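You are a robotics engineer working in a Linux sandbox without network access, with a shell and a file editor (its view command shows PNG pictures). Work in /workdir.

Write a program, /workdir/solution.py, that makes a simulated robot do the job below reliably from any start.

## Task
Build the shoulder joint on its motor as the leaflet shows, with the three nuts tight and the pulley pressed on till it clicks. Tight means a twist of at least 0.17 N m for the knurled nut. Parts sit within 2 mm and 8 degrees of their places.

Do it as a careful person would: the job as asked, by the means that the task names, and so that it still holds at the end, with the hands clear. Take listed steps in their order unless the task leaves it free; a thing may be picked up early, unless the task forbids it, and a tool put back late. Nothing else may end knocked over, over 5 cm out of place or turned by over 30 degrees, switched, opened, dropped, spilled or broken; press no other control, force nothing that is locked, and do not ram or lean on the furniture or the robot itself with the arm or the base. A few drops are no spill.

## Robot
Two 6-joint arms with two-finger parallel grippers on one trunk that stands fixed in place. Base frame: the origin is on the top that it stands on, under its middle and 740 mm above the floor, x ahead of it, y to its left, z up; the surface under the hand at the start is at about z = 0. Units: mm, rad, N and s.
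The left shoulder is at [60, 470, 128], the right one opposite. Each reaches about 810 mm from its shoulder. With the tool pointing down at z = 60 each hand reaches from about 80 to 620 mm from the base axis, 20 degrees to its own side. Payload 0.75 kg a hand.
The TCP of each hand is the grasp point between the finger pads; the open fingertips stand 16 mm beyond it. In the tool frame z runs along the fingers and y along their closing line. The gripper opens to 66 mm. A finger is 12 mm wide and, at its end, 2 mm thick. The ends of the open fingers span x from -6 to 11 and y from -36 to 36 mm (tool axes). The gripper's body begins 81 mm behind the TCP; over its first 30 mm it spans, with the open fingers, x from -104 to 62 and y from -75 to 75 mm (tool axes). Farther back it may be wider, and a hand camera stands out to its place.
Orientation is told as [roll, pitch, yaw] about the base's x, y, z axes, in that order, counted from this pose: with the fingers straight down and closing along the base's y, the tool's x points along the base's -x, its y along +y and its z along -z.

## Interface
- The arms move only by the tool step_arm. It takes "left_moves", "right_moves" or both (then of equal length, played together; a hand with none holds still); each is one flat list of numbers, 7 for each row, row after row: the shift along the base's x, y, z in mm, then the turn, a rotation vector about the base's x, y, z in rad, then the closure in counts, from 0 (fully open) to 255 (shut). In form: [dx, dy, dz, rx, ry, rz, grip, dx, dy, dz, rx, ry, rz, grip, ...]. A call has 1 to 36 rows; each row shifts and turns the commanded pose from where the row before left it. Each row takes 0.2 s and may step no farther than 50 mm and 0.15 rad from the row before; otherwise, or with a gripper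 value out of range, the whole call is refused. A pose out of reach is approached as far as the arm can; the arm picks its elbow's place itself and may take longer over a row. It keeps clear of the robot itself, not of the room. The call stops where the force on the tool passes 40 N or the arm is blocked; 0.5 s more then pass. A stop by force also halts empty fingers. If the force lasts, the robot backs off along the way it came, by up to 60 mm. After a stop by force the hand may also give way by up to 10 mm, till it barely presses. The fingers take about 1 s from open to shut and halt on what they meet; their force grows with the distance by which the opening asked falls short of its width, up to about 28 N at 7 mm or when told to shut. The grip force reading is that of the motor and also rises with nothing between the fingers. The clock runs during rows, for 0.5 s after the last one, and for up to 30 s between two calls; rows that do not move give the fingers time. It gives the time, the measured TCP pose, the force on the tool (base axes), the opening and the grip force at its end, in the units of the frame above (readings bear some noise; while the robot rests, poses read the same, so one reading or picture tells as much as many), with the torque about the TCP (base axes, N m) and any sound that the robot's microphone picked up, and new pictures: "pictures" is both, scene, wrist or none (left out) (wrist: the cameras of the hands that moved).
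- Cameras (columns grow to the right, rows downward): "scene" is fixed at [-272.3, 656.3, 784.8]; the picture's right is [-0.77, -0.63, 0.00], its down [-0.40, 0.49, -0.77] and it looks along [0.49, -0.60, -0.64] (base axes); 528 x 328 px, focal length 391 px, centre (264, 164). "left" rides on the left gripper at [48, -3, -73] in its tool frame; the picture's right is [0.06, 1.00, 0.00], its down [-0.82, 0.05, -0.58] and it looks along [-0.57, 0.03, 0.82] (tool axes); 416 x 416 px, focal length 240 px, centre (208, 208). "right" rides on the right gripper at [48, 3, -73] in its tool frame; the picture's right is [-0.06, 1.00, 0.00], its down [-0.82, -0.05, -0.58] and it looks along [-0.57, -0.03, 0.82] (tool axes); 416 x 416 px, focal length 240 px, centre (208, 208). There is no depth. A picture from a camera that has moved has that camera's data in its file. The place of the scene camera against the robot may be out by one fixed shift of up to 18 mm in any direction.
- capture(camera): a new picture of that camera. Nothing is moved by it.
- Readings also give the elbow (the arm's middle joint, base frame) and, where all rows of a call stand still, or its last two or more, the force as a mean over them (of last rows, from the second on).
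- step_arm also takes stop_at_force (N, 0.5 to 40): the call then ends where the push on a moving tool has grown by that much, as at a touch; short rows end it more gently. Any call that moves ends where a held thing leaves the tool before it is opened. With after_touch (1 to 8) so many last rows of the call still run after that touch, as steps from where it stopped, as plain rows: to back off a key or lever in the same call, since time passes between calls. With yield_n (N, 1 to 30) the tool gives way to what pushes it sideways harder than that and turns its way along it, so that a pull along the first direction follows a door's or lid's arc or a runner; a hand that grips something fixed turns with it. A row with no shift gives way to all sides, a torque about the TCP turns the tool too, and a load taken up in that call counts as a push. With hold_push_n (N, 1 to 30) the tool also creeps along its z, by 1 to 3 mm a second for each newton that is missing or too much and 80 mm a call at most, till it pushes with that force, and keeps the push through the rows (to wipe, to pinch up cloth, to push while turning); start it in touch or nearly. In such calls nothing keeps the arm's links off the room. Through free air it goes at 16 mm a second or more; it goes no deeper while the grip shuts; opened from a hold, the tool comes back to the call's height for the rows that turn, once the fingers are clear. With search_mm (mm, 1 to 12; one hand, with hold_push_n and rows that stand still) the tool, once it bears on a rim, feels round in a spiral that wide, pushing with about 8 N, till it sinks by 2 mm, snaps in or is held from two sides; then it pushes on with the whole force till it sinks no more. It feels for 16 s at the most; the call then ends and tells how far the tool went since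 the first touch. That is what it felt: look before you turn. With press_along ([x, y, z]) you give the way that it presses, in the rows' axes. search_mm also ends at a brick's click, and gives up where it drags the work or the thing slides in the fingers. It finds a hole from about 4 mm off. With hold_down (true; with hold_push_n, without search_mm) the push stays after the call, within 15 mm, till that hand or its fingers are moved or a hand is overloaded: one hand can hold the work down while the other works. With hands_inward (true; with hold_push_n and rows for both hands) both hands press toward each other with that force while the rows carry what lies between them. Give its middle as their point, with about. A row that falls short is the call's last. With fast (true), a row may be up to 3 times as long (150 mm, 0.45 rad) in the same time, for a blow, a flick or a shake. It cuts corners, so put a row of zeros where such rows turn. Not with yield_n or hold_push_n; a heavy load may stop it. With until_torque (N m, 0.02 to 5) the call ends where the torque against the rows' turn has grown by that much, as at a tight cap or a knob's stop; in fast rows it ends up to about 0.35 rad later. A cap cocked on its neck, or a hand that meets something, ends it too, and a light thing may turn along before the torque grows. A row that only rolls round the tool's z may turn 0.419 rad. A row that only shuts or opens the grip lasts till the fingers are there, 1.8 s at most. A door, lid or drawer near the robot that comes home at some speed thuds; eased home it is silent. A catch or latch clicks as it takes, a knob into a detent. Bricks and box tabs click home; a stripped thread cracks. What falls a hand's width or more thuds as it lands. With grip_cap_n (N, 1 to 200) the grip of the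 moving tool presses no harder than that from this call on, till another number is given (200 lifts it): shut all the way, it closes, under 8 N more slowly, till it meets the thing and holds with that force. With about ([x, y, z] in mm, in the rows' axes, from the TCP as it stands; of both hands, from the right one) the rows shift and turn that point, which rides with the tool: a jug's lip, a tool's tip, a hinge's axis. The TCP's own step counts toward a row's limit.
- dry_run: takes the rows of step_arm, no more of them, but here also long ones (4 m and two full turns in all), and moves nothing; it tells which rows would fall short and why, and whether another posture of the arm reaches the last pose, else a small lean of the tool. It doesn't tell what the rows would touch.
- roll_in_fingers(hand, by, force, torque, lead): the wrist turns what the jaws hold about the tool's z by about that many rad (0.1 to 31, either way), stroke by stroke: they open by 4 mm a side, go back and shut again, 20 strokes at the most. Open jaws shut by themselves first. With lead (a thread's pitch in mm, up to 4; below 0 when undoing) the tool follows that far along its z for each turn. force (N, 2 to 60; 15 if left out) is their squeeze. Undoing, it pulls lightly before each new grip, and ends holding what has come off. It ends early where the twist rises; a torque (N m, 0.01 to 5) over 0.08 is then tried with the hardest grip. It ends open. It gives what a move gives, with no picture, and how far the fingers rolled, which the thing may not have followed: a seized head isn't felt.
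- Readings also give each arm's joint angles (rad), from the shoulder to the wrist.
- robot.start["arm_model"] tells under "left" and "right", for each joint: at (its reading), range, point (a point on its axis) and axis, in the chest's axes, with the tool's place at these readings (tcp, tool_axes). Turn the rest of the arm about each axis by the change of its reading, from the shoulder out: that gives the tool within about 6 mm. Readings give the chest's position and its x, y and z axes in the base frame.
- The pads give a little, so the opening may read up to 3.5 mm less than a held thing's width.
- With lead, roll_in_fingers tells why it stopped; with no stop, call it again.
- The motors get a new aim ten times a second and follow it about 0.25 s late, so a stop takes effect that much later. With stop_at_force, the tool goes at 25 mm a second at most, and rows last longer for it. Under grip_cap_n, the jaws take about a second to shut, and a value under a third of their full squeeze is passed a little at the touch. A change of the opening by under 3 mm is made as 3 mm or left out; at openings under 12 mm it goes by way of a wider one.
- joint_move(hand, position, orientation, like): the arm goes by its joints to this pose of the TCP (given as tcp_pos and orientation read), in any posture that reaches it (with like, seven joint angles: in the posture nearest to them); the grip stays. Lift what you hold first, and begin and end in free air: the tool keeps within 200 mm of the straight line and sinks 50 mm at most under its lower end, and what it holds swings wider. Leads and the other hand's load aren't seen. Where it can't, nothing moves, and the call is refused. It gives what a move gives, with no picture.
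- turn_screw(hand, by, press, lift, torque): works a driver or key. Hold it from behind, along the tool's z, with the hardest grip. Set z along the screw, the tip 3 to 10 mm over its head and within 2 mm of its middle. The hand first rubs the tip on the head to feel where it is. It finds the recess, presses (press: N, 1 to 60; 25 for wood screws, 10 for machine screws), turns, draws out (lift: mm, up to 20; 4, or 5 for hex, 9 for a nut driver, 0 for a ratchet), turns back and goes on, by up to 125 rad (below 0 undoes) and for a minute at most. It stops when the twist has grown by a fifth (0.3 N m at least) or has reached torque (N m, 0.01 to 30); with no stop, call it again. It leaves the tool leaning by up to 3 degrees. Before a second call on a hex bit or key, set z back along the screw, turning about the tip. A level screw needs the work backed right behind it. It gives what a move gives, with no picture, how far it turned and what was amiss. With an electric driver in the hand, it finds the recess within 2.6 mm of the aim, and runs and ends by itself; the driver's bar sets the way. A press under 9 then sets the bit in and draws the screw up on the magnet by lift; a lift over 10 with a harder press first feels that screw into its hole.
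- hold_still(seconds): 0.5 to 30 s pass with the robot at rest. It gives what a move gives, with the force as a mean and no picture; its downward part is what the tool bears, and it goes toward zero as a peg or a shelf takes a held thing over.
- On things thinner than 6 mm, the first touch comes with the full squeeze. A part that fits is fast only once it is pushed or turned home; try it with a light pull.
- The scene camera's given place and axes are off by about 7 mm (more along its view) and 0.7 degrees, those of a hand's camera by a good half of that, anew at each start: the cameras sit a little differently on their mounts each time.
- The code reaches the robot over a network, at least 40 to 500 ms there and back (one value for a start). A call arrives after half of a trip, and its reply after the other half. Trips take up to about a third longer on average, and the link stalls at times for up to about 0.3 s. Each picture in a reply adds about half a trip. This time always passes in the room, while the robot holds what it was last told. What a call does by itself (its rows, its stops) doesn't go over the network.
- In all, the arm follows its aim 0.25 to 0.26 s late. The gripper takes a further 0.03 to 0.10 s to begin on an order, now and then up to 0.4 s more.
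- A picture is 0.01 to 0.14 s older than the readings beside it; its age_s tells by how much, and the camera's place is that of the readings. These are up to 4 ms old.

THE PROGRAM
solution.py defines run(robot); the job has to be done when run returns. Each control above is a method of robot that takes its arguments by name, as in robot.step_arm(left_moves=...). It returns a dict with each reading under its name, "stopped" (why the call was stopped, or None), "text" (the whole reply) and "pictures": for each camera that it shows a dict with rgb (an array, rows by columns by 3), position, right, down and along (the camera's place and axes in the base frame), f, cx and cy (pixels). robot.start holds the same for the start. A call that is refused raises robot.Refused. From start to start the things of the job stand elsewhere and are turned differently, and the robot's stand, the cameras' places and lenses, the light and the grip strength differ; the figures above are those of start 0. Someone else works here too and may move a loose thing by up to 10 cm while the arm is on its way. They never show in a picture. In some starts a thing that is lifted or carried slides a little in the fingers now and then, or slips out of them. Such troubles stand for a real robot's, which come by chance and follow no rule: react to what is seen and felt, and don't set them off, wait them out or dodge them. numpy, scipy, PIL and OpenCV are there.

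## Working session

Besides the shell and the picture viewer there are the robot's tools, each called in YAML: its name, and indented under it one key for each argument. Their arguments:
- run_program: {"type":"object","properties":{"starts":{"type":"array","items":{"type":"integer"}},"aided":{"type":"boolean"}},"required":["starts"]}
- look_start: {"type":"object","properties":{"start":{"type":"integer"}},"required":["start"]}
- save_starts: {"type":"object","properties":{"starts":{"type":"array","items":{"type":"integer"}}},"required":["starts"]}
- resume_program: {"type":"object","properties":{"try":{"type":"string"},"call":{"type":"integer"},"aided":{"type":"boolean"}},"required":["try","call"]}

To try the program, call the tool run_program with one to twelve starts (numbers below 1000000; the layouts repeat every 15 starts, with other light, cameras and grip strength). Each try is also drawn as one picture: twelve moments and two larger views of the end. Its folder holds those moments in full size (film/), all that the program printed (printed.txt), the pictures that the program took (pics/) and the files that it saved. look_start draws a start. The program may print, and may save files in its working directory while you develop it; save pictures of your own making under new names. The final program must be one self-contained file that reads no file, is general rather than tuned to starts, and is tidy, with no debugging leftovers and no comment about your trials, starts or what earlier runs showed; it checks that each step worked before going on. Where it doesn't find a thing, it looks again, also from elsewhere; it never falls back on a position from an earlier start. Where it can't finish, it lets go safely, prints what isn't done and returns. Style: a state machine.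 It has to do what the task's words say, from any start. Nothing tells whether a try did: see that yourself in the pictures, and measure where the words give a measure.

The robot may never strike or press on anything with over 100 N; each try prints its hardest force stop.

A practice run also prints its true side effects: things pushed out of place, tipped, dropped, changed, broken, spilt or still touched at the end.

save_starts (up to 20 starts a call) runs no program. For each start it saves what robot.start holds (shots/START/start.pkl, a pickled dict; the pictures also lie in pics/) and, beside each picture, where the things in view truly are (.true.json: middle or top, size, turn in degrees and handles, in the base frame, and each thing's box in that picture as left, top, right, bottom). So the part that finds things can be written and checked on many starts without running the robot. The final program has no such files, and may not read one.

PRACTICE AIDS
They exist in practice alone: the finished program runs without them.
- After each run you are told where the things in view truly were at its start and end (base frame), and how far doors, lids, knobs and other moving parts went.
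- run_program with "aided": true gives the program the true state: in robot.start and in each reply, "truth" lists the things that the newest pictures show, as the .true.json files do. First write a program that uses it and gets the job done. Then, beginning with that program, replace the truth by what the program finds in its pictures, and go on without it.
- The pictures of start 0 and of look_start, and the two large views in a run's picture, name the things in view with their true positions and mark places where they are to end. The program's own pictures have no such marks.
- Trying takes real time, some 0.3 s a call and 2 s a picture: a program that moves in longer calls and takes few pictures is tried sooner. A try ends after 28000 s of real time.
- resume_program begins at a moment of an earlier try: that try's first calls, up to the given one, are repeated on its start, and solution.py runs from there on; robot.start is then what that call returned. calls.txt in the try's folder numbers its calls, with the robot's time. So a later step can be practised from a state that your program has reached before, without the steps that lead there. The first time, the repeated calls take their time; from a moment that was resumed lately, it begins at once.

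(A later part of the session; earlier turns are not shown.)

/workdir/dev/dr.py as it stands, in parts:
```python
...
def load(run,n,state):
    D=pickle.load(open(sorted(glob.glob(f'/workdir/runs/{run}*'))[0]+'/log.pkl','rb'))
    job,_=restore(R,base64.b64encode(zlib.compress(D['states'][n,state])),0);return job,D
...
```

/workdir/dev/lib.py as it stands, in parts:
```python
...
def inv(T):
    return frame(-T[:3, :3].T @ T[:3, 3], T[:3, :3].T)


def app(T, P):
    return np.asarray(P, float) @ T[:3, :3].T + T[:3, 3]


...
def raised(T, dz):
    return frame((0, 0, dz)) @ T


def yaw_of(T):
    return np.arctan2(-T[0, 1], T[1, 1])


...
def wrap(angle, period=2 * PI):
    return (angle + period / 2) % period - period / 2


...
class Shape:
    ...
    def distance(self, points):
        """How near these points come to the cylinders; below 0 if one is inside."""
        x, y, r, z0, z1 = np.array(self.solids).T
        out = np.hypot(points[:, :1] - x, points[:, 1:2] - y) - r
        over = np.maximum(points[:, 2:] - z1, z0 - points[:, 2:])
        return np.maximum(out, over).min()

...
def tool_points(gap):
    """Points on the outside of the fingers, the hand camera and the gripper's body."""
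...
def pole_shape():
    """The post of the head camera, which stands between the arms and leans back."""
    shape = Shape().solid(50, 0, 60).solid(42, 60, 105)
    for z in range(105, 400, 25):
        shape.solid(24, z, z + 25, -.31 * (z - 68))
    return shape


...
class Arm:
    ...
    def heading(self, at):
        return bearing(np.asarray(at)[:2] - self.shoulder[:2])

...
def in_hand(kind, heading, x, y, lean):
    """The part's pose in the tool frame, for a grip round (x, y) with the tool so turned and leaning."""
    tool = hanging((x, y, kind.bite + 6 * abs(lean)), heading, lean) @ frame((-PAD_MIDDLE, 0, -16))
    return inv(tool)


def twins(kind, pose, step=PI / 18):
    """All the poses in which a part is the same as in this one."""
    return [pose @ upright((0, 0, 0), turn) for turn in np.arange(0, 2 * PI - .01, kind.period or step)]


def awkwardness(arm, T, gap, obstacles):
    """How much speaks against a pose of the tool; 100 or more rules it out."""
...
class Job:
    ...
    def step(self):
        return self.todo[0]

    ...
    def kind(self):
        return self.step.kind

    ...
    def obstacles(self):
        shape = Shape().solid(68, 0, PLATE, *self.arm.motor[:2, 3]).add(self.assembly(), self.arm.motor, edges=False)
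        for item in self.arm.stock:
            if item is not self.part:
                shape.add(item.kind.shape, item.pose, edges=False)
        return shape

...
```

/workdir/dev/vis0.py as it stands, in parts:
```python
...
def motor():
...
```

```bash
cd /workdir/dev; cat > dr2.py <<'E'
from dr import *
D=pickle.load(open('/workdir/runs/027_start19/log.pkl','rb'));k=[k for k in D['states'] if k[1]=='plan_grip'][-1]
job,_=load('027_start19',*k);arm=job.arm;kind=job.kind;print(job.part.at,np.degrees(yaw_of(job.part.pose)))
ob=job.obstacles();step=job.step;seat=raised(arm.motor@step.seat,step.goals[-1][2]-step.seat[2,3]-1)
for lean in (0,.14,.3,-.14,-.3):
  for g in kind.grips:
    held=in_hand(kind,*g,lean)
    print(lean,g[0].__round__(2),'take',[(round(wrap(yaw_of(T@inv(held))-arm.heading(T[:3,3])),1),round(pole_shape().distance(app(T@inv(held),tool_points(66)))),round(min(999,awkwardness(arm,T@inv(held),66,ob)))) for T in twins(kind,job.part.pose)])
    print('      put',[(round(wrap(yaw_of(T@inv(held))-arm.heading(T[:3,3])),1),round(ob.distance(app(T@inv(held),tool_points(61))),1),round(min(999,awkwardness(arm,T@inv(held),61,ob)))) for T in twins(kind,seat)])
E
python3 dr2.py | sed 's/np.float64//g'; python3 - <<'E'
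import json,glob
for s in range(15):
    P={}
    for f in glob.glob(f'/workdir/shots/{s}/pics/*.true.json'):
        d=json.load(open(f));d=d if isinstance(d,list) else d.get('things',d)
        for t in (d if isinstance(d,list) else d.values()):
            c=t.get('centre') or t.get('middle') or t.get('top')
            if c and ('disc' in t['name'] or 'hub' in t['name'] or 'motor' in t['name']): P[t['name'][:8]]=[round(x) for x in c[:2]]
    print(s,P)
E
```

```text
[  9.06 -93.88  -0.31] 47.3679406360129
0 -1.57 take [((-2.4), -5, 145), ((-1.2), -13, 192), ((0.1), -5, 121), ((1.3), -14, 198), ((2.6), -5, 148)]
      put [((1.8), (-5.6), 461), ((3.1), (-5.4), 999), ((-1.9), (-1.9), 203), ((-0.7), (-0.9), 142), ((0.6), (-4.9), 393)]
0 1.57 take [((0.7), -5, 123), ((1.9), -13, 196), ((-3.1), -6, 999), ((-1.8), -13, 199), ((-0.6), -5, 123)]
      put [((-1.3), (-5.6), 454), ((-0.1), (-4.9), 391), ((1.2), (-0.9), 146), ((2.5), (-1.9), 212), ((-2.6), (-5.4), 462)]
0.14 -1.57 take [((-2.4), 1, 106), ((-1.2), -13, 192), ((0.1), -15, 205), ((1.3), -14, 198), ((2.6), 2, 103)]
      put [((1.8), (-6.1), 556), ((3.1), (-5.5), 999), ((-1.9), (-3.0), 273), ((-0.7), (-0.2), 109), ((0.6), (-5.4), 431)]
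0.14 1.57 take [((0.7), -14, 196), ((1.9), -5, 138), ((-3.1), 6, 999), ((-1.8), -16, 224), ((-0.6), -15, 206)]
      put [((-1.3), (-6.1), 500), ((-0.1), (-5.4), 430), ((1.2), (-0.2), 112), ((2.5), (-3.0), 282), ((-2.6), (-5.5), 463)]
0.3 -1.57 take [((-2.4), 13, 54), ((-1.2), -15, 205), ((0.1), -16, 210), ((1.3), -14, 204), ((2.6), 15, 49)]
      put [((1.8), (-5.2), 586), ((3.1), (-5.0), 999), ((-1.9), (-4.1), 350), ((-0.7), (-1.3), 159), ((0.6), (-5.3), 427)]
0.3 1.57 take [((0.7), -21, 267), ((1.9), 2, 96), ((-3.1), 20, 999), ((-1.8), -9, 167), ((-0.6), -21, 261)]
      put [((-1.3), (-5.2), 425), ((-0.1), (-5.3), 426), ((1.2), (-1.3), 177), ((2.5), (-4.1), 366), ((-2.6), (-5.0), 422)]
-0.14 -1.57 take [((-2.4), -12, 201), ((-1.2), -14, 196), ((0.1), -12, 179), ((1.3), -18, 233), ((2.6), -13, 212)]
      put [((1.8), (-5.4), 447), ((3.1), (-4.8), 999), ((-1.9), (-0.5), 137), ((-0.7), (-1.5), 173), ((0.6), (-5.3), 428)]
-0.14 1.57 take [((0.7), -10, 162), ((1.9), -12, 192), ((-3.1), -15, 999), ((-1.8), -14, 204), ((-0.6), -8, 143)]
      put [((-1.3), (-5.4), 441), ((-0.1), (-5.3), 427), ((1.2), (-1.5), 176), ((2.5), (-0.5), 146), ((-2.6), (-4.8), 414)]
-0.3 -1.57 take [((-2.4), -21, 280), ((-1.2), -5, 127), ((0.1), 0, 91), ((1.3), -16, 217), ((2.6), -22, 302)]
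      put [((1.8), (-5.0), 416), ((3.1), (-4.6), 999), ((-1.9), (0.1), 114), ((-0.7), (-2.7), 241), ((0.6), (-5.5), 443)]
-0.3 1.57 take [((0.7), -2, 104), ((1.9), -17, 232), ((-3.1), -20, 999), ((-1.8), -15, 216), ((-0.6), 3, 72)]
      put [((-1.3), (-5.0), 414), ((-0.1), (-5.5), 442), ((1.2), (-2.7), 243), ((2.5), (0.1), 119), ((-2.6), (-4.6), 394)]
0 {'shoulder': [174, -16], 'orange l': [89, -174], 'blue lob': [174, -147], 'output h': [-11, -253]}
1 {'shoulder': [175, -12], 'orange l': [16, -144], 'blue lob': [126, -265], 'output h': [5, -318]}
2 {'shoulder': [195, -22], 'orange l': [105, -198], 'blue lob': [113, -293], 'output h': [12, -255]}
3 {'shoulder': [142, 16], 'orange l': [109, -137], 'blue lob': [128, -287], 'output h': [1, -218]}
4 {'shoulder': [143, 10], 'orange l': [7, -92], 'blue lob': [50, -260], 'output h': [108, -333]}
5 {'shoulder': [171, 4], 'orange l': [56, -183], 'blue lob': [64, -274], 'output h': [193, -386]}
6 {'shoulder': [179, -15], 'orange l': [41, -139], 'blue lob': [112, -285], 'output h': [-11, -250]}
7 {'shoulder': [188, 17], 'orange l': [126, -114], 'blue lob': [112, -273]}
8 {'shoulder': [179, 50], 'orange l': [36, -116], 'blue lob': [95, -254], 'output h': [166, -343]}
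9 {'shoulder': [200, -16], 'orange l': [9, -124], 'blue lob': [27, -278], 'output h': [231, -378]}
10 {'shoulder': [147, -1], 'orange l': [94, -197], 'blue lob': [0, -137], 'output h': [101, -335]}
11 {'shoulder': [203, 61], 'orange l': [78, -91], 'blue lob': [44, -214], 'output h': [132, -319]}
12 {'shoulder': [218, 32], 'orange l': [77, -81], 'blue lob': [14, -194], 'output h': [113, -317]}
13 {'shoulder': [217, -7], 'orange l': [73, -168], 'blue lob': [64, -292], 'output h': [229, -385]}
14 {'shoulder': [175, -20], 'orange l': [19, -134], 'blue lob': [97, -275], 'output h': [8, -324]}
```

```bash
cd /workdir/dev; ls; wc -l src/*; cat res.py; cat build.sh; cat devhooks.py 2>/dev/null | head -120
```

```text
_cfg.py
a1.py
a10.py
a11.py
a12.py
a13.py
a14.py
a15.py
a2.py
a3.py
a4.py
a5.py
a6.py
a7.py
a8.py
a9.py
build.sh
cal.py
cov.py
cov2.py
devhooks.py
dr.py
dr2.py
e1.py
e10.py
e2.py
e3.py
e4.py
e5.py
e6.py
e7.py
e8.py
e9.py
f1.py
f2.py
f3.py
f4.py
f5.py
f6.py
f7.py
f8.py
g1.py
g2.py
g3.py
g4.py
g5.py
g6.py
g7.py
g8.py
h1.py
h2.py
h3.py
h4.py
h5.py
ins.py
k1.py
k2.py
kin.py
ld.py
lib.py
mont.py
p1.py
p2.py
p3.py
p4.py
p5.py
p6.py
pf.py
plot.py
res.py
se.py
sm.py
src
src_019
src_024
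st.py
t1.py
t10.py
t11.py
t12.py
t2.py
t3.py
t4.py
t5.py
t6.py
t7.py
t8.py
t9.py
tr.py
tr.sh
v.py
vis0.py
x1.py
x2.py
x3.py
x4.py
x5.py
x6.py
xlib.py
   99 src/10_geom.py
  227 src/20_vision.py
  181 src/30_models.py
  273 src/40_arm.py
   85 src/50_calib.py
   63 src/60_find.py
   55 src/70_plan.py
  565 src/80_job.py
 1548 total
"""res.py RUN CALL STATE [STOP] -> builds solution.py that resumes there; res.py STOP -> builds one from the start"""
import sys,glob,pickle,zlib,base64,os
a=sys.argv[1:]
if len(a)<3: t='STOP = %s\n'%(a[0] if a else 99)
else:
    st=pickle.load(open(sorted(glob.glob(f'/workdir/runs/{a[0]}*'))[0]+'/log.pkl','rb'))['states']
    t='RESUME = (%r, %s)\nSTOP = %s\n'%(base64.b64encode(zlib.compress(st[int(a[1]),a[2]])),a[1],a[3] if len(a)>3 else 99)
open('/workdir/dev/_cfg.py','w').write(t);os.system('/workdir/dev/build.sh _cfg.py '+os.environ.get('X',''))
#!/bin/bash
cd /workdir/dev; cat src/*.py > lib.py
if [ -z "$1" ]; then cp lib.py ../solution.py; else cat lib.py devhooks.py "$@" > ../solution.py; fi
python3 -c "import ast;ast.parse(open('/workdir/solution.py').read())"


# ---- development only
import pickle as _pickle, time as _time, base64 as _b64, zlib as _zlib, traceback as _tb
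LOG = []; NOTES = []; LINES = []; BASE = [0]; STATES = {}
class Overtime(BaseException): pass
T0 = _time.time(); MAX_REAL = 4800; MAX_CALLS = 1300
class Proxy:
    def __init__(s, r): s._r = r; s.start = r.start; s.Refused = r.Refused
    def __getattr__(s, name):
        f = getattr(s._r, name)
        def g(**k):
            if _time.time() - T0 > MAX_REAL or len(LOG) > MAX_CALLS: raise Overtime()
            rep = f(**k)
            LOG.append(dict(n=BASE[0] + len(LOG) + 1, name=name, args=k, reply={a: b for a, b in rep.items() if a != 'pictures'}, pics=list(rep.get('pictures') or [])))
            extra = [l for l in rep['text'].split('\n') if not l.startswith(('left_', 'right_', 't:', 'chest', 'left joints allow', 'right joints allow', 'every row', 'hardest press', 'stops so far'))and l.strip()]
            if extra: LINES.append('    %d %s says: %s' % (LOG[-1]['n'], name, ' | '.join(extra)[:400]))
            return rep
        return g
def note(tag, **k): NOTES.append(dict(tag=tag, n=BASE[0] + len(LOG), **k))
def _f(v):
    if isinstance(v, (float, np.floating)): return '%.2f' % v
    if isinstance(v, np.ndarray) and v.shape == (6,): v = v * [1, 1, 1, 57.3, 57.3, 57.3]
    if isinstance(v, np.ndarray): return '[' + ' '.join('%.2f' % x for x in v.ravel()) + ']'
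    return str(v)
def debug(tag, **k):
    note(tag, **k); LINES.append('  %d %s ' % (BASE[0] + len(LOG), tag) + ' '.join('%s=%s' % (a, _f(b)) for a, b in k.items()))
def dump():
    open('trace.txt', 'w').write('\n'.join(LINES) + '\n'); _pickle.dump(dict(log=LOG, notes=NOTES, states=STATES), open('log.pkl', 'wb'))
_picture = Arm.picture
def _lpicture(s, *a, **k):
    p = _picture(s, *a, **k)
    note('pic', hand=s.hand, q=s.q, gap=s.gap, pose=p.pose, zero=s.zero, mount=s.mount, f=p.f); return p
Arm.picture = _lpicture
np.set_printoptions(precision=2, suppress=True, linewidth=200)
def _plain(v):
    if isinstance(v, Kind): return ('K', KINDS.index(v))
    if isinstance(v, Step): return ('S', STEPS.index(v))
    if isinstance(v, Sighting): return ('G', {a: _plain(b) for a, b in vars(v).items()})
    if isinstance(v, list): return ('L', [_plain(x) for x in v])
    return ('V', v)
def _rich(v):
    t, x = v
    if t == 'G': o = Sighting.__new__(Sighting); o.__dict__.update({a: _rich(b) for a, b in x.items()}); return o
    return KINDS[x] if t == 'K' else STEPS[x] if t == 'S' else [_rich(y) for y in x] if t == 'L' else x
def snapshot(job, state):
    d = dict(state=state, hand=job.arm and job.arm.hand, job={a: _plain(b) for a, b in vars(job).items() if a not in ('robot', 'arms', 'arm') and not callable(b)},
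             arms={h: {a: _plain(b) for a, b in vars(m).items() if a not in ('robot', 'reply')} for h, m in job.arms.items()})
    STATES[BASE[0] + len(LOG), state] = _pickle.dumps(d)
def restore(robot, blob, n):
    d = _pickle.loads(_zlib.decompress(_b64.b64decode(blob))); BASE[0] = n
    class R0: pass
    init = Arm.__init__; Arm.__init__ = lambda s, r, h: None
    job = Job(robot); Arm.__init__ = init
    job.__dict__.update({a: _rich(b) for a, b in d['job'].items()})
    for h, m in d['arms'].items():
        a = job.arms[h]; a.__dict__.update({k: _rich(b) for k, b in m.items()}); a.robot = robot; a.reply = {'pictures': {}}
        if job.part is not None: a.stock = [job.part if s.kind is job.part.kind and np.allclose(s.pose, job.part.pose) else s for s in a.stock]
    job.arm = job.arms.get(d['hand'])
    return job, getattr(job, d['state'])
RESUME = None; STOP = 99; SKIP = 0
def run(robot):
    global T0
    robot = Proxy(robot); T0 = t0 = _time.time()
    if RESUME: job, state = restore(robot, *RESUME)
    else: job = Job(robot); state = job.start; job.todo = job.todo[SKIP:]
    try:
        while state and len(job.done) < STOP:
            LINES.append('%d %s %s t=%s' % (BASE[0] + len(LOG), state.__name__.upper(), job.todo[0].kind.name if job.todo else '', next((l['reply']['t'] for l in LOG[::-1] if 't' in l['reply']), 0)))
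            snapshot(job, state.__name__)
            if _time.time() - T0 > MAX_REAL or len(LINES) > 6000: raise Overtime()
            state = job.advance(state) if hasattr(job, 'advance') else state()
    except (Exception, Overtime) as e:
        LINES.append(_tb.format_exc()); print('EXC', repr(e))
    finally:
        print('done', len(job.done), 'real', int(_time.time() - t0)); dump()
```

```bash
cd /workdir/dev; cat src/80_job.py
```

```text
# ---------------------------------------------------------------- the job, as a state machine

SURVEYS = (((270, 90, 0), (70, 170, 0), (50, 290, -1.1), (130, 290, 0), (290, 250, 0), (260, 380, 0)),
           ((180, 110, 0), (75, 180, -.3), (40, 270, -1.4), (100, 260, 0), (180, 330, 0), (340, 350, 0), (370, 200, 0), (330, 50, 0)))
HOVER = 45.
CRUISE = 135.
THREAD = 38.    # rad that a nut turns from the stud's end to its seat, at 1 mm a turn
SNUG, TIGHT, FIRM = .09, .17, .21   # N m beyond what it takes to turn a free nut
SETBACKS = 6    # so many are borne for each part


class Job:
    """Each state is a method that does one thing, checks it and returns the next state."""

    def __init__(self, robot):
        self.robot = robot
        self.arms = {hand: Arm(robot, hand) for hand in ('left', 'right')}
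        self.arm = None
        self.todo, self.done = list(STEPS), []
        self.part = self.grip = self.seat = self.held = self.target = self.remedy = None
        self.drags = []
        self.afresh()

    def afresh(self):
        self.setbacks, self.searches, self.letdowns = 0, 0, []
        self.on_motor = self.captive = self.fastened = False
        self.strokes, self.bouts, self.turn_left = 0, 0, THREAD

    def advance(self, state):
        try:
            return state()
        except (Trouble, self.robot.Refused) as trouble:
            print(f'{state.__name__}: {trouble}')
            debug('TROUBLE', why=str(trouble))
            self.setbacks, self.remedy = self.setbacks + 1, getattr(trouble, 'remedy', None)
            if state in (self.give_up, self.finish):
                return self.report
            return self.recover if self.setbacks <= SETBACKS else self.give_up

    # ---- what is known

    @property
    def step(self):
        return self.todo[0]

    @property
    def kind(self):
        return self.step.kind

    def assembly(self):
        shape = motor_shape()
        for step in self.done:
            shape.add(step.kind.shape, step.seat)
        return shape

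    def obstacles(self):
        shape = Shape().solid(68, 0, PLATE, *self.arm.motor[:2, 3]).add(self.assembly(), self.arm.motor, edges=False)
        for item in self.arm.stock:
            if item is not self.part:
                shape.add(item.kind.shape, item.pose, edges=False)
        return shape

    def tool_at(self, point, lean=0.):
        """The tool pose that has the held part at a point of the motor, turned as on its seat."""
        tilt = rot(polar(lean, self.step.low_side + PI / 2))
        return self.target @ frame(point, tilt @ self.seat[:3, :3]) @ inv(self.held)

    def where(self):
        """The held part's origin in the motor's frame."""
        return (inv(self.target) @ self.arm.pose @ self.held)[:3, 3]

    def holding(self):
        return self.held is not None and -6 < self.arm.gap - self.kind.width < 2.5

    def is_home(self, rise):
        return self.fastened and rise < 2.5 if self.kind in (NUT, PULLEY) else rise < 1.8

    # ---- looking

    def look_at_motor(self, picture):
        """Where the motor is in this picture; None if it is not near its place."""
        shape, motor = self.assembly(), self.arm.motor
        fit = picture.fit(shape, motor, (2, 2, .7, .004, .004, .02))
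        for turn in (0, -.07, .07, -.14, .14):
            if fit.score < .56:
                other = picture.fit(shape, picture.slide(shape, motor @ upright((0, 0, 0), turn), 40), (10, 10, .7, .004, .004, .1))
                fit = other if other.score > fit.score + .05 else fit
        debug('motor', score=fit.score, cnt=fit.count, d=diff(inv(motor) @ fit.pose))
        if fit.score > .52 and (gap_xy(fit.pose, motor) > 2.5 or abs(wrap(yaw_of(fit.pose) - yaw_of(motor))) > .02):
            self.follow_motor(fit.pose)
        return fit.pose if fit.score > .4 else None

    def follow_motor(self, pose):
        change = upright((*pose[:2, 3], PLATE), yaw_of(pose)) @ inv(self.arm.motor)
        debug('MOTOR MOVED')
        for arm in self.arms.values():
            arm.motor = None if arm.motor is None else change @ arm.motor

    def look_at_held(self, picture):
        """Finds how the part sits in the fingers, in which it may have slid or swung."""
        kind, tool = self.kind, self.arm.pose
        if not self.holding():
            raise Trouble(f'the {kind.name} is not in the fingers')
        turn = .03 if kind.period and kind is not HUB else .001
        fit = picture.fit(kind.shape, tool @ self.held, (1, 1, .8, .03, .03, turn))
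        if fit.score < .55:
            pads = frame((PAD_MIDDLE, 0, 13))
            for swing in (0, -.12, .12, -.25, .25):
                T = picture.slide(kind.shape, tool @ pads @ bump([0, 0, 0, 0, swing, 0]) @ inv(pads) @ self.held, 16)
                other = picture.fit(kind.shape, T, (3, 3, 3, .06, .06, 3 * turn))
                fit = other if other.score > fit.score + .06 else fit
        debug('held', score=fit.score, cnt=fit.count, d=diff(inv(self.held) @ inv(tool) @ fit.pose), gap=self.arm.gap)
        if fit.score > .3:
            self.held = inv(tool) @ fit.pose
        picture.in_front = [(kind.shape, tool @ self.held)]

    def look_at_both(self):
        picture = self.arm.picture()
        self.look_at_held(picture)
        self.target = self.look_at_motor(picture)
        if self.target is None:
            raise Trouble('the motor is not where it was', self.relocate)

    def look_at_part(self, picture):
        """Finds where the chosen part now stands, if it is still there."""
        kind, part = self.kind, self.part
        spread = (4, 4, .8, .003, .003, .05 if kind.period and kind is not HUB else .001)
        prior = upright((*part.pose[:2, 3], part.height), yaw_of(part.pose))
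        fit = picture.fit(kind.shape, picture.slide(kind.shape, part.pose, 12), spread, prior)
        debug('refit', score=fit.score, cnt=fit.count, d=diff(inv(part.pose) @ fit.pose), z=fit.pose[2, 3], paint=painted_right(picture, kind, fit.pose))
        if fit.score < .38 or not painted_right(picture, kind, fit.pose):
            self.letdowns.append(part.at)
            self.arm.stock = []
            raise Trouble(f'the {kind.name} is not where it was seen')
        part.pose = upright(fit.pose[:3, 3], yaw_of(fit.pose))

    def look_at_seat(self, picture):
        """Finds the part on its seat or on the way there: its fit, and how far it is above the seat."""
        step, kind = self.step, self.kind
        picture.in_front = [(kind.shape, self.arm.motor @ step.seat)]
        motor = self.look_at_motor(picture)
        if motor is None:
            return None, 0.
        seat = motor @ step.seat
        picture.in_front = [(self.assembly(), motor)]
        fit = picture.fit(kind.shape, seat, (.4, .4, 1.5, .01, .01, .02))
        for rise in np.arange(2.5, step.entry[2] - step.seat[2, 3] + 2, 2.5):
            other = picture.fit(kind.shape, raised(seat, rise), (.6, .6, 1.5, .04, .04, .03))
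            fit = other if other.score > fit.score + .05 else fit
        debug('check', score=fit.score, cnt=fit.count, d=diff(inv(seat) @ fit.pose), paint=painted_right(picture, kind, fit.pose))
        return fit, (inv(seat) @ fit.pose)[2, 3]

    # ---- moving

    def travel(self, goal, look=True):
        hang = 0 if self.held is None else max(0, self.kind.bite)
        self.arm.move(*route(self.arm, goal, CRUISE + hang), look=look)

    def rest_pose(self, arm):
        side = np.sign(arm.shoulder[1])
        return hanging((250, side * 300, 220), -side * .73)

    def shift(self, path):
        """Leads the held part through these small offsets (x, y, z, turn) from where it is."""
        steps = self.arm.fine_steps(self.held[:3, 3]) @ frame(R=self.target[:3, :3])
        self.arm.nudge([steps @ offset for offset in path])

    def sink(self, goal, stirring):
        """Lowers the held part to a point, pressing lightly; where it sticks, it is stirred round in a small circle."""
        step, rounds = self.step, 0
        for _ in range(30):
            miss = goal - self.where()
            if miss[2] > -.7 or rounds == step.rounds or not self.holding():
                break
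            turn = rotvec(self.tool_at(goal)[:3, :3] @ self.arm.pose[:3, :3].T)[2] * bool(self.kind.period)
            if stirring:
                path = []
                for k in range(13):
                    x, y, _ = miss + polar(step.stir * min(1, (k + 1) / 2, (12 - k) / 3), step.low_side + (-1) ** rounds * k * PI / 5)
                    twist = step.twist * (0, 1, -1)[rounds % 3] * min(1, 12 - k)
                    path.append((x, y, -min(3.5, 2 + .5 * rounds) * min(1, (k + 1) / 2), turn + twist))
                self.shift(path)
            else:
                self.shift([(miss[0], miss[1], max(miss[2] - .5, -5) * k, turn) for k in (.3, .7, 1)])
            sunk = (goal - self.where() - miss)[2]
            debug('rock' if stirring else 'sink', off=self.where() - goal, z=self.where()[2], Fz=self.arm.reply[self.arm.hand + '_ft_force'][2])
            rounds += stirring
            stirring = sunk < 1.2 or (stirring and step.lean > 0)
        return self.where()[2] < goal[2] + .7

    def let_go(self):
        arm = self.arm
        arm.relax()
        arm.grip(max(arm.gap, self.kind.width + 5), more=True)
        self.held = None
        arm.move(raised(arm.pose, 15), raised(arm.pose, HOVER), free=False, more=True)
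        arm.grip(66.5, look=True)

    # ---- states: finding and fetching a part

    def start(self):
        for arm in self.arms.values():
            arm.bend()
            arm.jump(self.rest_pose(arm))
        return self.next_part

    def next_part(self):
        if not self.todo:
            return self.finish
        if self.arm not in (None, self.arms[self.kind.hand]):
            self.travel(self.rest_pose(self.arm), look=False)
        self.arm, self.part = self.arms[self.kind.hand], None
        if self.arm.motor is None:
            calibrate(self.arm)
        return self.choose if any(item.kind is self.kind for item in self.arm.stock) else self.survey

    def survey(self):
        """Looks over the arm's side of the table; after a vain search, from nearer and more places."""
        arm, again = self.arm, min(self.searches, 1)
        arm.stock = []
        side = np.sign(arm.shoulder[1])
        for x, y, roll in SURVEYS[again]:
            at = np.array([x, y * side, 0.])
            self.travel(arm.viewpoint(at, 310 - 40 * again, side * (roll + .5 * (self.searches > 1)), .12, -110))
            picture = arm.picture()
            take_stock(arm, picture, KINDS, at, 210)
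            if again:
                take_stock(arm, picture, [self.kind], at, 210, .45)
        debug('stock', items=[(s.kind.name, *map(int, s.at[:2]), round(s.score, 2)) for s in arm.stock])
        if not any(item.kind is self.kind for item in arm.stock):
            self.searches += 1
            raise Trouble(f'no {self.kind.name} was found')
        return self.choose

    def choose(self):
        def promise(item):
            return item.score - .3 * sum(norm((item.at - at)[:2]) < 10 for at in self.letdowns)
        self.part = max((item for item in self.arm.stock if item.kind is self.kind), key=promise)
        return self.find_pins if self.kind is HUB else self.plan_grip

    def find_pins(self):
        """Looks under the hub's flange from the side to see how its pins stand."""
        arm, part = self.arm, self.part
        obstacles, votes = self.obstacles(), []
        views = [hanging(part.at + polar(-62, turn, 62), turn) for turn in np.arange(24) * PI / 12]
        views = [T for T in views if awkwardness(arm, T, 66, obstacles) < 100]
        for view in sorted(views, key=lambda T: awkwardness(arm, T, 66, obstacles))[:9:2]:
            if arm.reaches(*route(arm, view, CRUISE)):
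                self.travel(view)
                picture = arm.picture()
                fit = fit_standing(picture, HUB, app(picture.slide(HUB.shape, part.pose, 12), HUB.middle))
                if fit.score < .38:
                    break
                votes.append(pin_turn(picture, fit.pose))
                debug('pins', score=fit.score, turn=np.degrees(votes[-1][0]), margin=votes[-1][1])
                agreed = sum(margin * np.exp(5j * turn) for turn, margin in votes)
                if abs(agreed) > .12:
                    part.pose = upright(fit.pose[:3, 3], np.angle(agreed) / 5)
                    return self.plan_grip
        self.letdowns.append(part.at)
        arm.stock = []
        raise Trouble("the hub's pins cannot be seen")

    def plan_grip(self):
        """Picks the grip that suits both the part's place and its seat."""
        arm, kind, step = self.arm, self.kind, self.step
        obstacles, seat = self.obstacles(), raised(arm.motor @ step.seat, step.goals[-1][2] - step.seat[2, 3] - 1)
        options = []
        for lean in (0, .07, .14, .21, .3, -.07, -.14) if kind is not NUT and kind.grips is None else (0,):
            for grip in kind.grips or [(turn, *kind.middle[:2]) for turn in np.arange(0, kind.period or .1, PI / 18)]:
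                held = in_hand(kind, *grip, lean)
                takes = [awkwardness(arm, T @ inv(held), kind.width + 9, obstacles) for T in twins(kind, self.part.pose)]
                puts = [awkwardness(arm, T @ inv(held), kind.width + 4, obstacles) for T in twins(kind, seat)]
                options += [(cost + min(puts) + 200 * abs(lean), k, np.argmin(puts), held) for k, cost in enumerate(takes)]
            if min(option[0] for option in options) < 14:
                break
        for cost, take, put, held in sorted(options, key=lambda option: option[0])[:40]:
            pose = twins(kind, self.part.pose)[take]
            tool = pose @ inv(held)
            if cost < 250 and arm.reaches(*route(arm, raised(tool, HOVER), CRUISE), tool):
                self.grip, self.seat, self.part.pose = held, twins(kind, step.seat)[put], pose
                debug('choose', kind=kind.name, cost=cost, at=self.part.at, roll=wrap(yaw_of(tool) - arm.heading(tool[:3, 3])), lean=tilt_of(held))
                return self.approach
        self.letdowns.append(self.part.at)
        raise Trouble(f'the {kind.name} cannot be reached')

    def approach(self):
        self.arm.counts = 0
        self.travel(raised(self.part.pose @ inv(self.grip), HOVER))
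        self.look_at_part(self.arm.picture())
        return self.take

    def take(self):
        arm, kind, part = self.arm, self.kind, self.part
        arm.grip(kind.width + 9, more=True)
        arm.move(part.pose @ inv(self.grip), look=True)
        self.look_at_part(arm.picture())
        arm.settle(part.pose @ inv(self.grip), np.array([PAD_MIDDLE, 0, 12]), .7, .02)
        held = inv(arm.pose) @ part.pose
        arm.grip(0, more=True)
        debug('take', off=app(held, kind.middle) - app(self.grip, kind.middle))
        self.held = frame((0, (app(self.grip, kind.middle) - app(held, kind.middle))[1], 0)) @ held
        arm.stock = [item for item in arm.stock if item is not part]
        arm.move(raised(arm.pose, 12), raised(arm.pose, HOVER), look=True, free=False)
        self.look_at_held(arm.picture())
        return self.carry

    # ---- states: putting it on the motor

    def carry(self):
        top = max(solid[4] for solid in self.assembly().solids)
        self.target, self.on_motor = self.arm.motor, True
        self.travel(self.tool_at((*self.step.entry[:2], top + 8), self.step.lean))
        self.look_at_both()
        return self.align

    def align(self):
        arm, step = self.arm, self.step
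        arm.move(self.tool_at(step.entry + (0, 0, 3.5), step.lean), look=True)
        self.look_at_both()
        arm.settle(self.tool_at(step.entry + (0, 0, 2.5), step.lean), self.held[:3, 3], .55, .01 if self.kind.period else 1.)
        debug('hover', off=self.where() - step.entry)
        return self.insert

    def insert(self):
        arm, step = self.arm, self.step
        for k, goal in enumerate(step.goals):
            for _ in range(5 if k else 0):
                before = self.where()[2]
                if before < goal[2] + 6.7:
                    break
                arm.move(self.tool_at((*goal[:2], max(before - 8, goal[2] + 3.7)), .7 * step.lean), free=False)
                debug('down', off=self.where() - goal, z=self.where()[2], Fz=arm.reply[arm.hand + '_ft_force'][2])
                if before - self.where()[2] < 1.5:
                    break
            if not self.sink(goal, step.lean > 0 and k > 0):
                if goal is step.goals[-1] and self.where()[2] < goal[2] + (4 if k else 2):
                    break
                raise Trouble(f'the {self.kind.name} does not go on')
        if step.goals[-1][2] < step.seat[2, 3] + 1.5:
            self.shift([(0, 0, -2, 0), (0, 0, -5, 0)])
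            debug('seated', off=self.where() - step.seat[:3, 3], Fz=arm.reply[arm.hand + '_ft_force'][2])
        return {NUT: self.catch_thread, PULLEY: self.press}.get(self.kind, self.release)

    def release(self):
        self.let_go()
        return self.check

    def check(self):
        fit, rise = self.look_at_seat(self.arm.picture())
        return self.tick_off if fit and fit.score > .45 and self.is_home(rise) else self.inspect

    def inspect(self):
        """Looks at the seat from other sides; a part that hangs above it is taken again."""
        arm, kind, fits = self.arm, self.kind, []
        for roll in (0, .9, -.9):
            self.travel(arm.viewpoint(app(arm.motor @ self.step.seat, (0, 0, kind.level)), 155, roll, 0, -45))
            fit, rise = self.look_at_seat(arm.picture())
            fits.append(fit)
            if fit and fit.score > .45:
                if self.is_home(rise):
                    return self.tick_off
                self.part = Sighting(kind, fit, fit.pose[2, 3])
                raise Trouble(f'the {kind.name} is not home', {NUT: self.reach_nut, PULLEY: self.press_top}.get(kind, self.plan_grip))
        if not any(fits):
            raise Trouble('the motor is not where it was', self.relocate)
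        if self.fastened:
            return self.tick_off
        if self.captive and kind is NUT:
            return self.reach_nut
        self.on_motor = self.captive = False
        raise Trouble(f'the {kind.name} is not on the motor', self.survey)

    def tick_off(self):
        self.done.append(self.todo.pop(0))
        self.afresh()
        return self.next_part

    # ---- states: fastening

    def room_to_turn(self):
        return max(0, self.arm.roll - sweep(self.arm, self.arm.pose[:3, 3])[0])

    def wind(self, turn, press=0.):
        """Turns the held nut clockwise by a little, round its own axis."""
        self.shift([(0, 0, -press, -turn * k) for k in (.4, .8, 1)])
        self.turn_left -= turn

    def catch_thread(self):
        """Gives the nut its first turn, then pulls lightly to feel that the thread holds it."""
        self.turn_left, self.captive = THREAD, True
        for _ in range(3):
            self.wind(min(.4, self.room_to_turn()), 1.)
            debug('wind', off=self.where() - self.step.seat[:3, 3], twist=self.arm.twist, Fz=self.arm.reply['left_ft_force'][2])
        before = self.where()[2]
        self.shift([(0, 0, 2, 0), (0, 0, 4.5, 0)])
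        debug('pull', rose=self.where()[2] - before, Fz=self.arm.reply['left_ft_force'][2])
        if self.where()[2] - before > 2.2 or not self.holding():
            self.captive = False
            raise Trouble('the thread has not taken the nut')
        return self.regrip

    def reach_nut(self):
        """Brings the open fingers back round a nut that is on its stud."""
        arm, self.captive, self.fastened = self.arm, True, False
        nut = app(arm.motor @ self.step.seat, (0, 0, max(0, self.turn_left) / (2 * PI)))
        tool = upright(nut, arm.heading(nut)) @ inv(in_hand(NUT, 0, 0, 0, 0))
        self.travel(raised(tool, HOVER))
        arm.grip(NUT.width + 17, more=True)
        arm.move(tool)
        return self.regrip

    def regrip(self):
        """Opens, turns the hand back and looks how far the nut has come.

        It is then taken near the wrist's axis to be spun, or in the middle of the pads to be tightened."""
        arm = self.arm
        self.strokes += 1
        if self.strokes > 30:
            raise Trouble('the nut does not run down its thread', self.give_up)
        arm.relax()
        arm.grip(NUT.width + 17, more=True)
        self.held = None
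        arm.roll_by(sweep(arm, arm.pose[:3, 3])[1] - arm.roll, look=True)
        fit, rise = self.look_at_seat(arm.picture())
        if fit is None:
            raise Trouble('the motor is not where it was', self.relocate)
        if fit.score > .45:
            self.turn_left += .4 * (2 * PI * rise - self.turn_left)
        nut = upright(app(fit.pose, (0, 0, max(0, self.turn_left) / (2 * PI) - rise)), yaw_of(arm.pose))
        along = .3 if self.turn_left > 4 else PAD_MIDDLE
        tool = nut @ inv(frame((along, 0, 16 + NUT.bite), DOWN))
        if tilt_of(arm.pose) > .035 or norm(arm.miss(tool)) > 5:
            arm.move(tool)
        arm.settle(tool, np.array([along, 0, 10]), .8)
        held = inv(arm.pose) @ nut
        arm.relax()
        arm.grip(0, more=True)
        self.held, self.target = frame((0, -held[1, 3], 0)) @ held, arm.motor
        debug('regrip', left=self.turn_left, held=held[:3, 3], tilt=np.degrees(tilt_of(arm.pose)))
        return self.tighten if along == PAD_MIDDLE else self.run_down

    def run_down(self):
        """Spins the nut clockwise as far as the hand has room to, but not quite to its seat."""
        arm, turn = self.arm, min(self.room_to_turn(), self.turn_left - 2.5)
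        arm.roll_by(-turn)
        debug('spin', turn=turn, left=self.turn_left - turn, twist=arm.twist, gap=arm.gap, off=self.where() - self.step.seat[:3, 3])
        if not self.holding():
            raise Trouble('the fingers missed the nut')
        self.turn_left -= turn
        self.drags.append(arm.twist)
        return self.regrip

    def tighten(self):
        """Turns the nut on, in small steps once it bears, until it resists firmly.

        A seated nut makes the pads ride over its knurls, so the twist swells and ebbs; its peak is what counts."""
        arm, felt = self.arm, []
        for _ in range(30):
            turn = .08 if felt else .3
            if self.room_to_turn() < (.01 if felt else turn):
                break
            self.wind(turn)
            if not self.holding():
                raise Trouble('the fingers missed the nut')
            twist = arm.twist - np.median(self.drags)
            debug('turn', twist=twist, raw=arm.twist, left=self.turn_left, gap=arm.gap, off=self.where() - self.step.seat[:3, 3], roll=arm.roll)
            if felt or twist > SNUG:
                felt.append(twist)
            if max(felt[:-3], default=0) > FIRM or len(felt) == 12:
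                break
        if len(felt) > 3:
            self.fastened = max(felt) > max(TIGHT, FIRM - .02 * self.bouts)
            self.bouts += 1
        return self.release if self.fastened else self.regrip

    def push_home(self, point, hardest):
        """Presses down, harder each time, until a click is heard."""
        arm, self.captive = self.arm, True
        for force in np.arange(3, hardest, 3):
            arm.push(force, point)
            debug('push', force=force, F=arm.reply['right_ft_force'], z=app(inv(arm.motor) @ arm.pose, point), clicks=arm.clicks, tilt=np.degrees(tilt_of(arm.pose)))
            if arm.clicks:
                self.fastened = True
                break

    def press(self):
        self.arm.clicks = 0
        self.push_home(self.held[:3, 3], 19)
        return self.release

    def press_top(self):
        """Presses on the pulley with the tips of the shut fingers."""
        arm, tip = self.arm, np.array([PAD_MIDDLE, 0, 16])
        top = app(self.part.pose, (0, 0, PULLEY.level + 3))
        tool = hanging(top, arm.heading(top)) @ frame(-tip)
        self.travel(raised(tool, 25), look=False)
        arm.grip(0)
        arm.move(tool)
        arm.settle(tool, tip, 1)
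        self.push_home(tip, 25)
        arm.move(raised(arm.pose, 15), raised(arm.pose, HOVER), free=False)
        arm.counts = 0
        return self.check

    # ---- states: setbacks and the end

    def recover(self):
        """Backs off into free air."""
        arm = self.arm or self.arms['left']
        if self.held is not None and (self.captive or not self.holding()):
            self.let_go()
        elif arm.pose[2, 3] < CRUISE:
            arm.move(raised(arm.pose, 12), raised(arm.pose, min(HOVER, CRUISE + 15 - arm.pose[2, 3])), free=False)
        if arm.astray:
            arm.jump(raised(arm.pose, 10))
        return self.remedy or self.resume

    def resume(self):
        if self.arm is None:
            return self.start
        if self.holding():
            return self.carry
        self.held, self.arm.counts = None, 0
        return self.inspect if self.on_motor else self.next_part

    def relocate(self):
        """Finds the motor again after it has been moved."""
        arm, old = self.arm, self.arm.motor
        for roll in (0, .8, -.8):
            self.travel(arm.viewpoint(old[:3, 3], 270, roll, 0, -90))
            fit = find_motor(arm.picture(), self.assembly(), old[:3, 3])
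            debug('relocate', score=fit.score)
            if fit.score > .42:
                self.follow_motor(fit.pose)
                return self.resume
        raise Trouble('the motor was not found', self.relocate)

    def give_up(self):
        """Sets down what the fingers hold, where it came from, and moves clear."""
        arm = self.arm or self.arms['left']
        if self.holding() and not self.captive:
            home = self.part.pose @ inv(self.held)
            self.travel(raised(home, HOVER))
            arm.move(raised(home, 1), free=False)
        if self.held is not None:
            self.let_go()
        self.arm = arm
        return self.finish

    def finish(self):
        self.travel(self.rest_pose(self.arm), look=False)
        return self.report

    def report(self):
        print('Not done: ' + ', '.join(step.kind.name for step in self.todo) if self.todo else 'The joint is built.')


def run(robot):
    job = Job(robot)
    state = job.start
    while state:
        state = job.advance(state)
```

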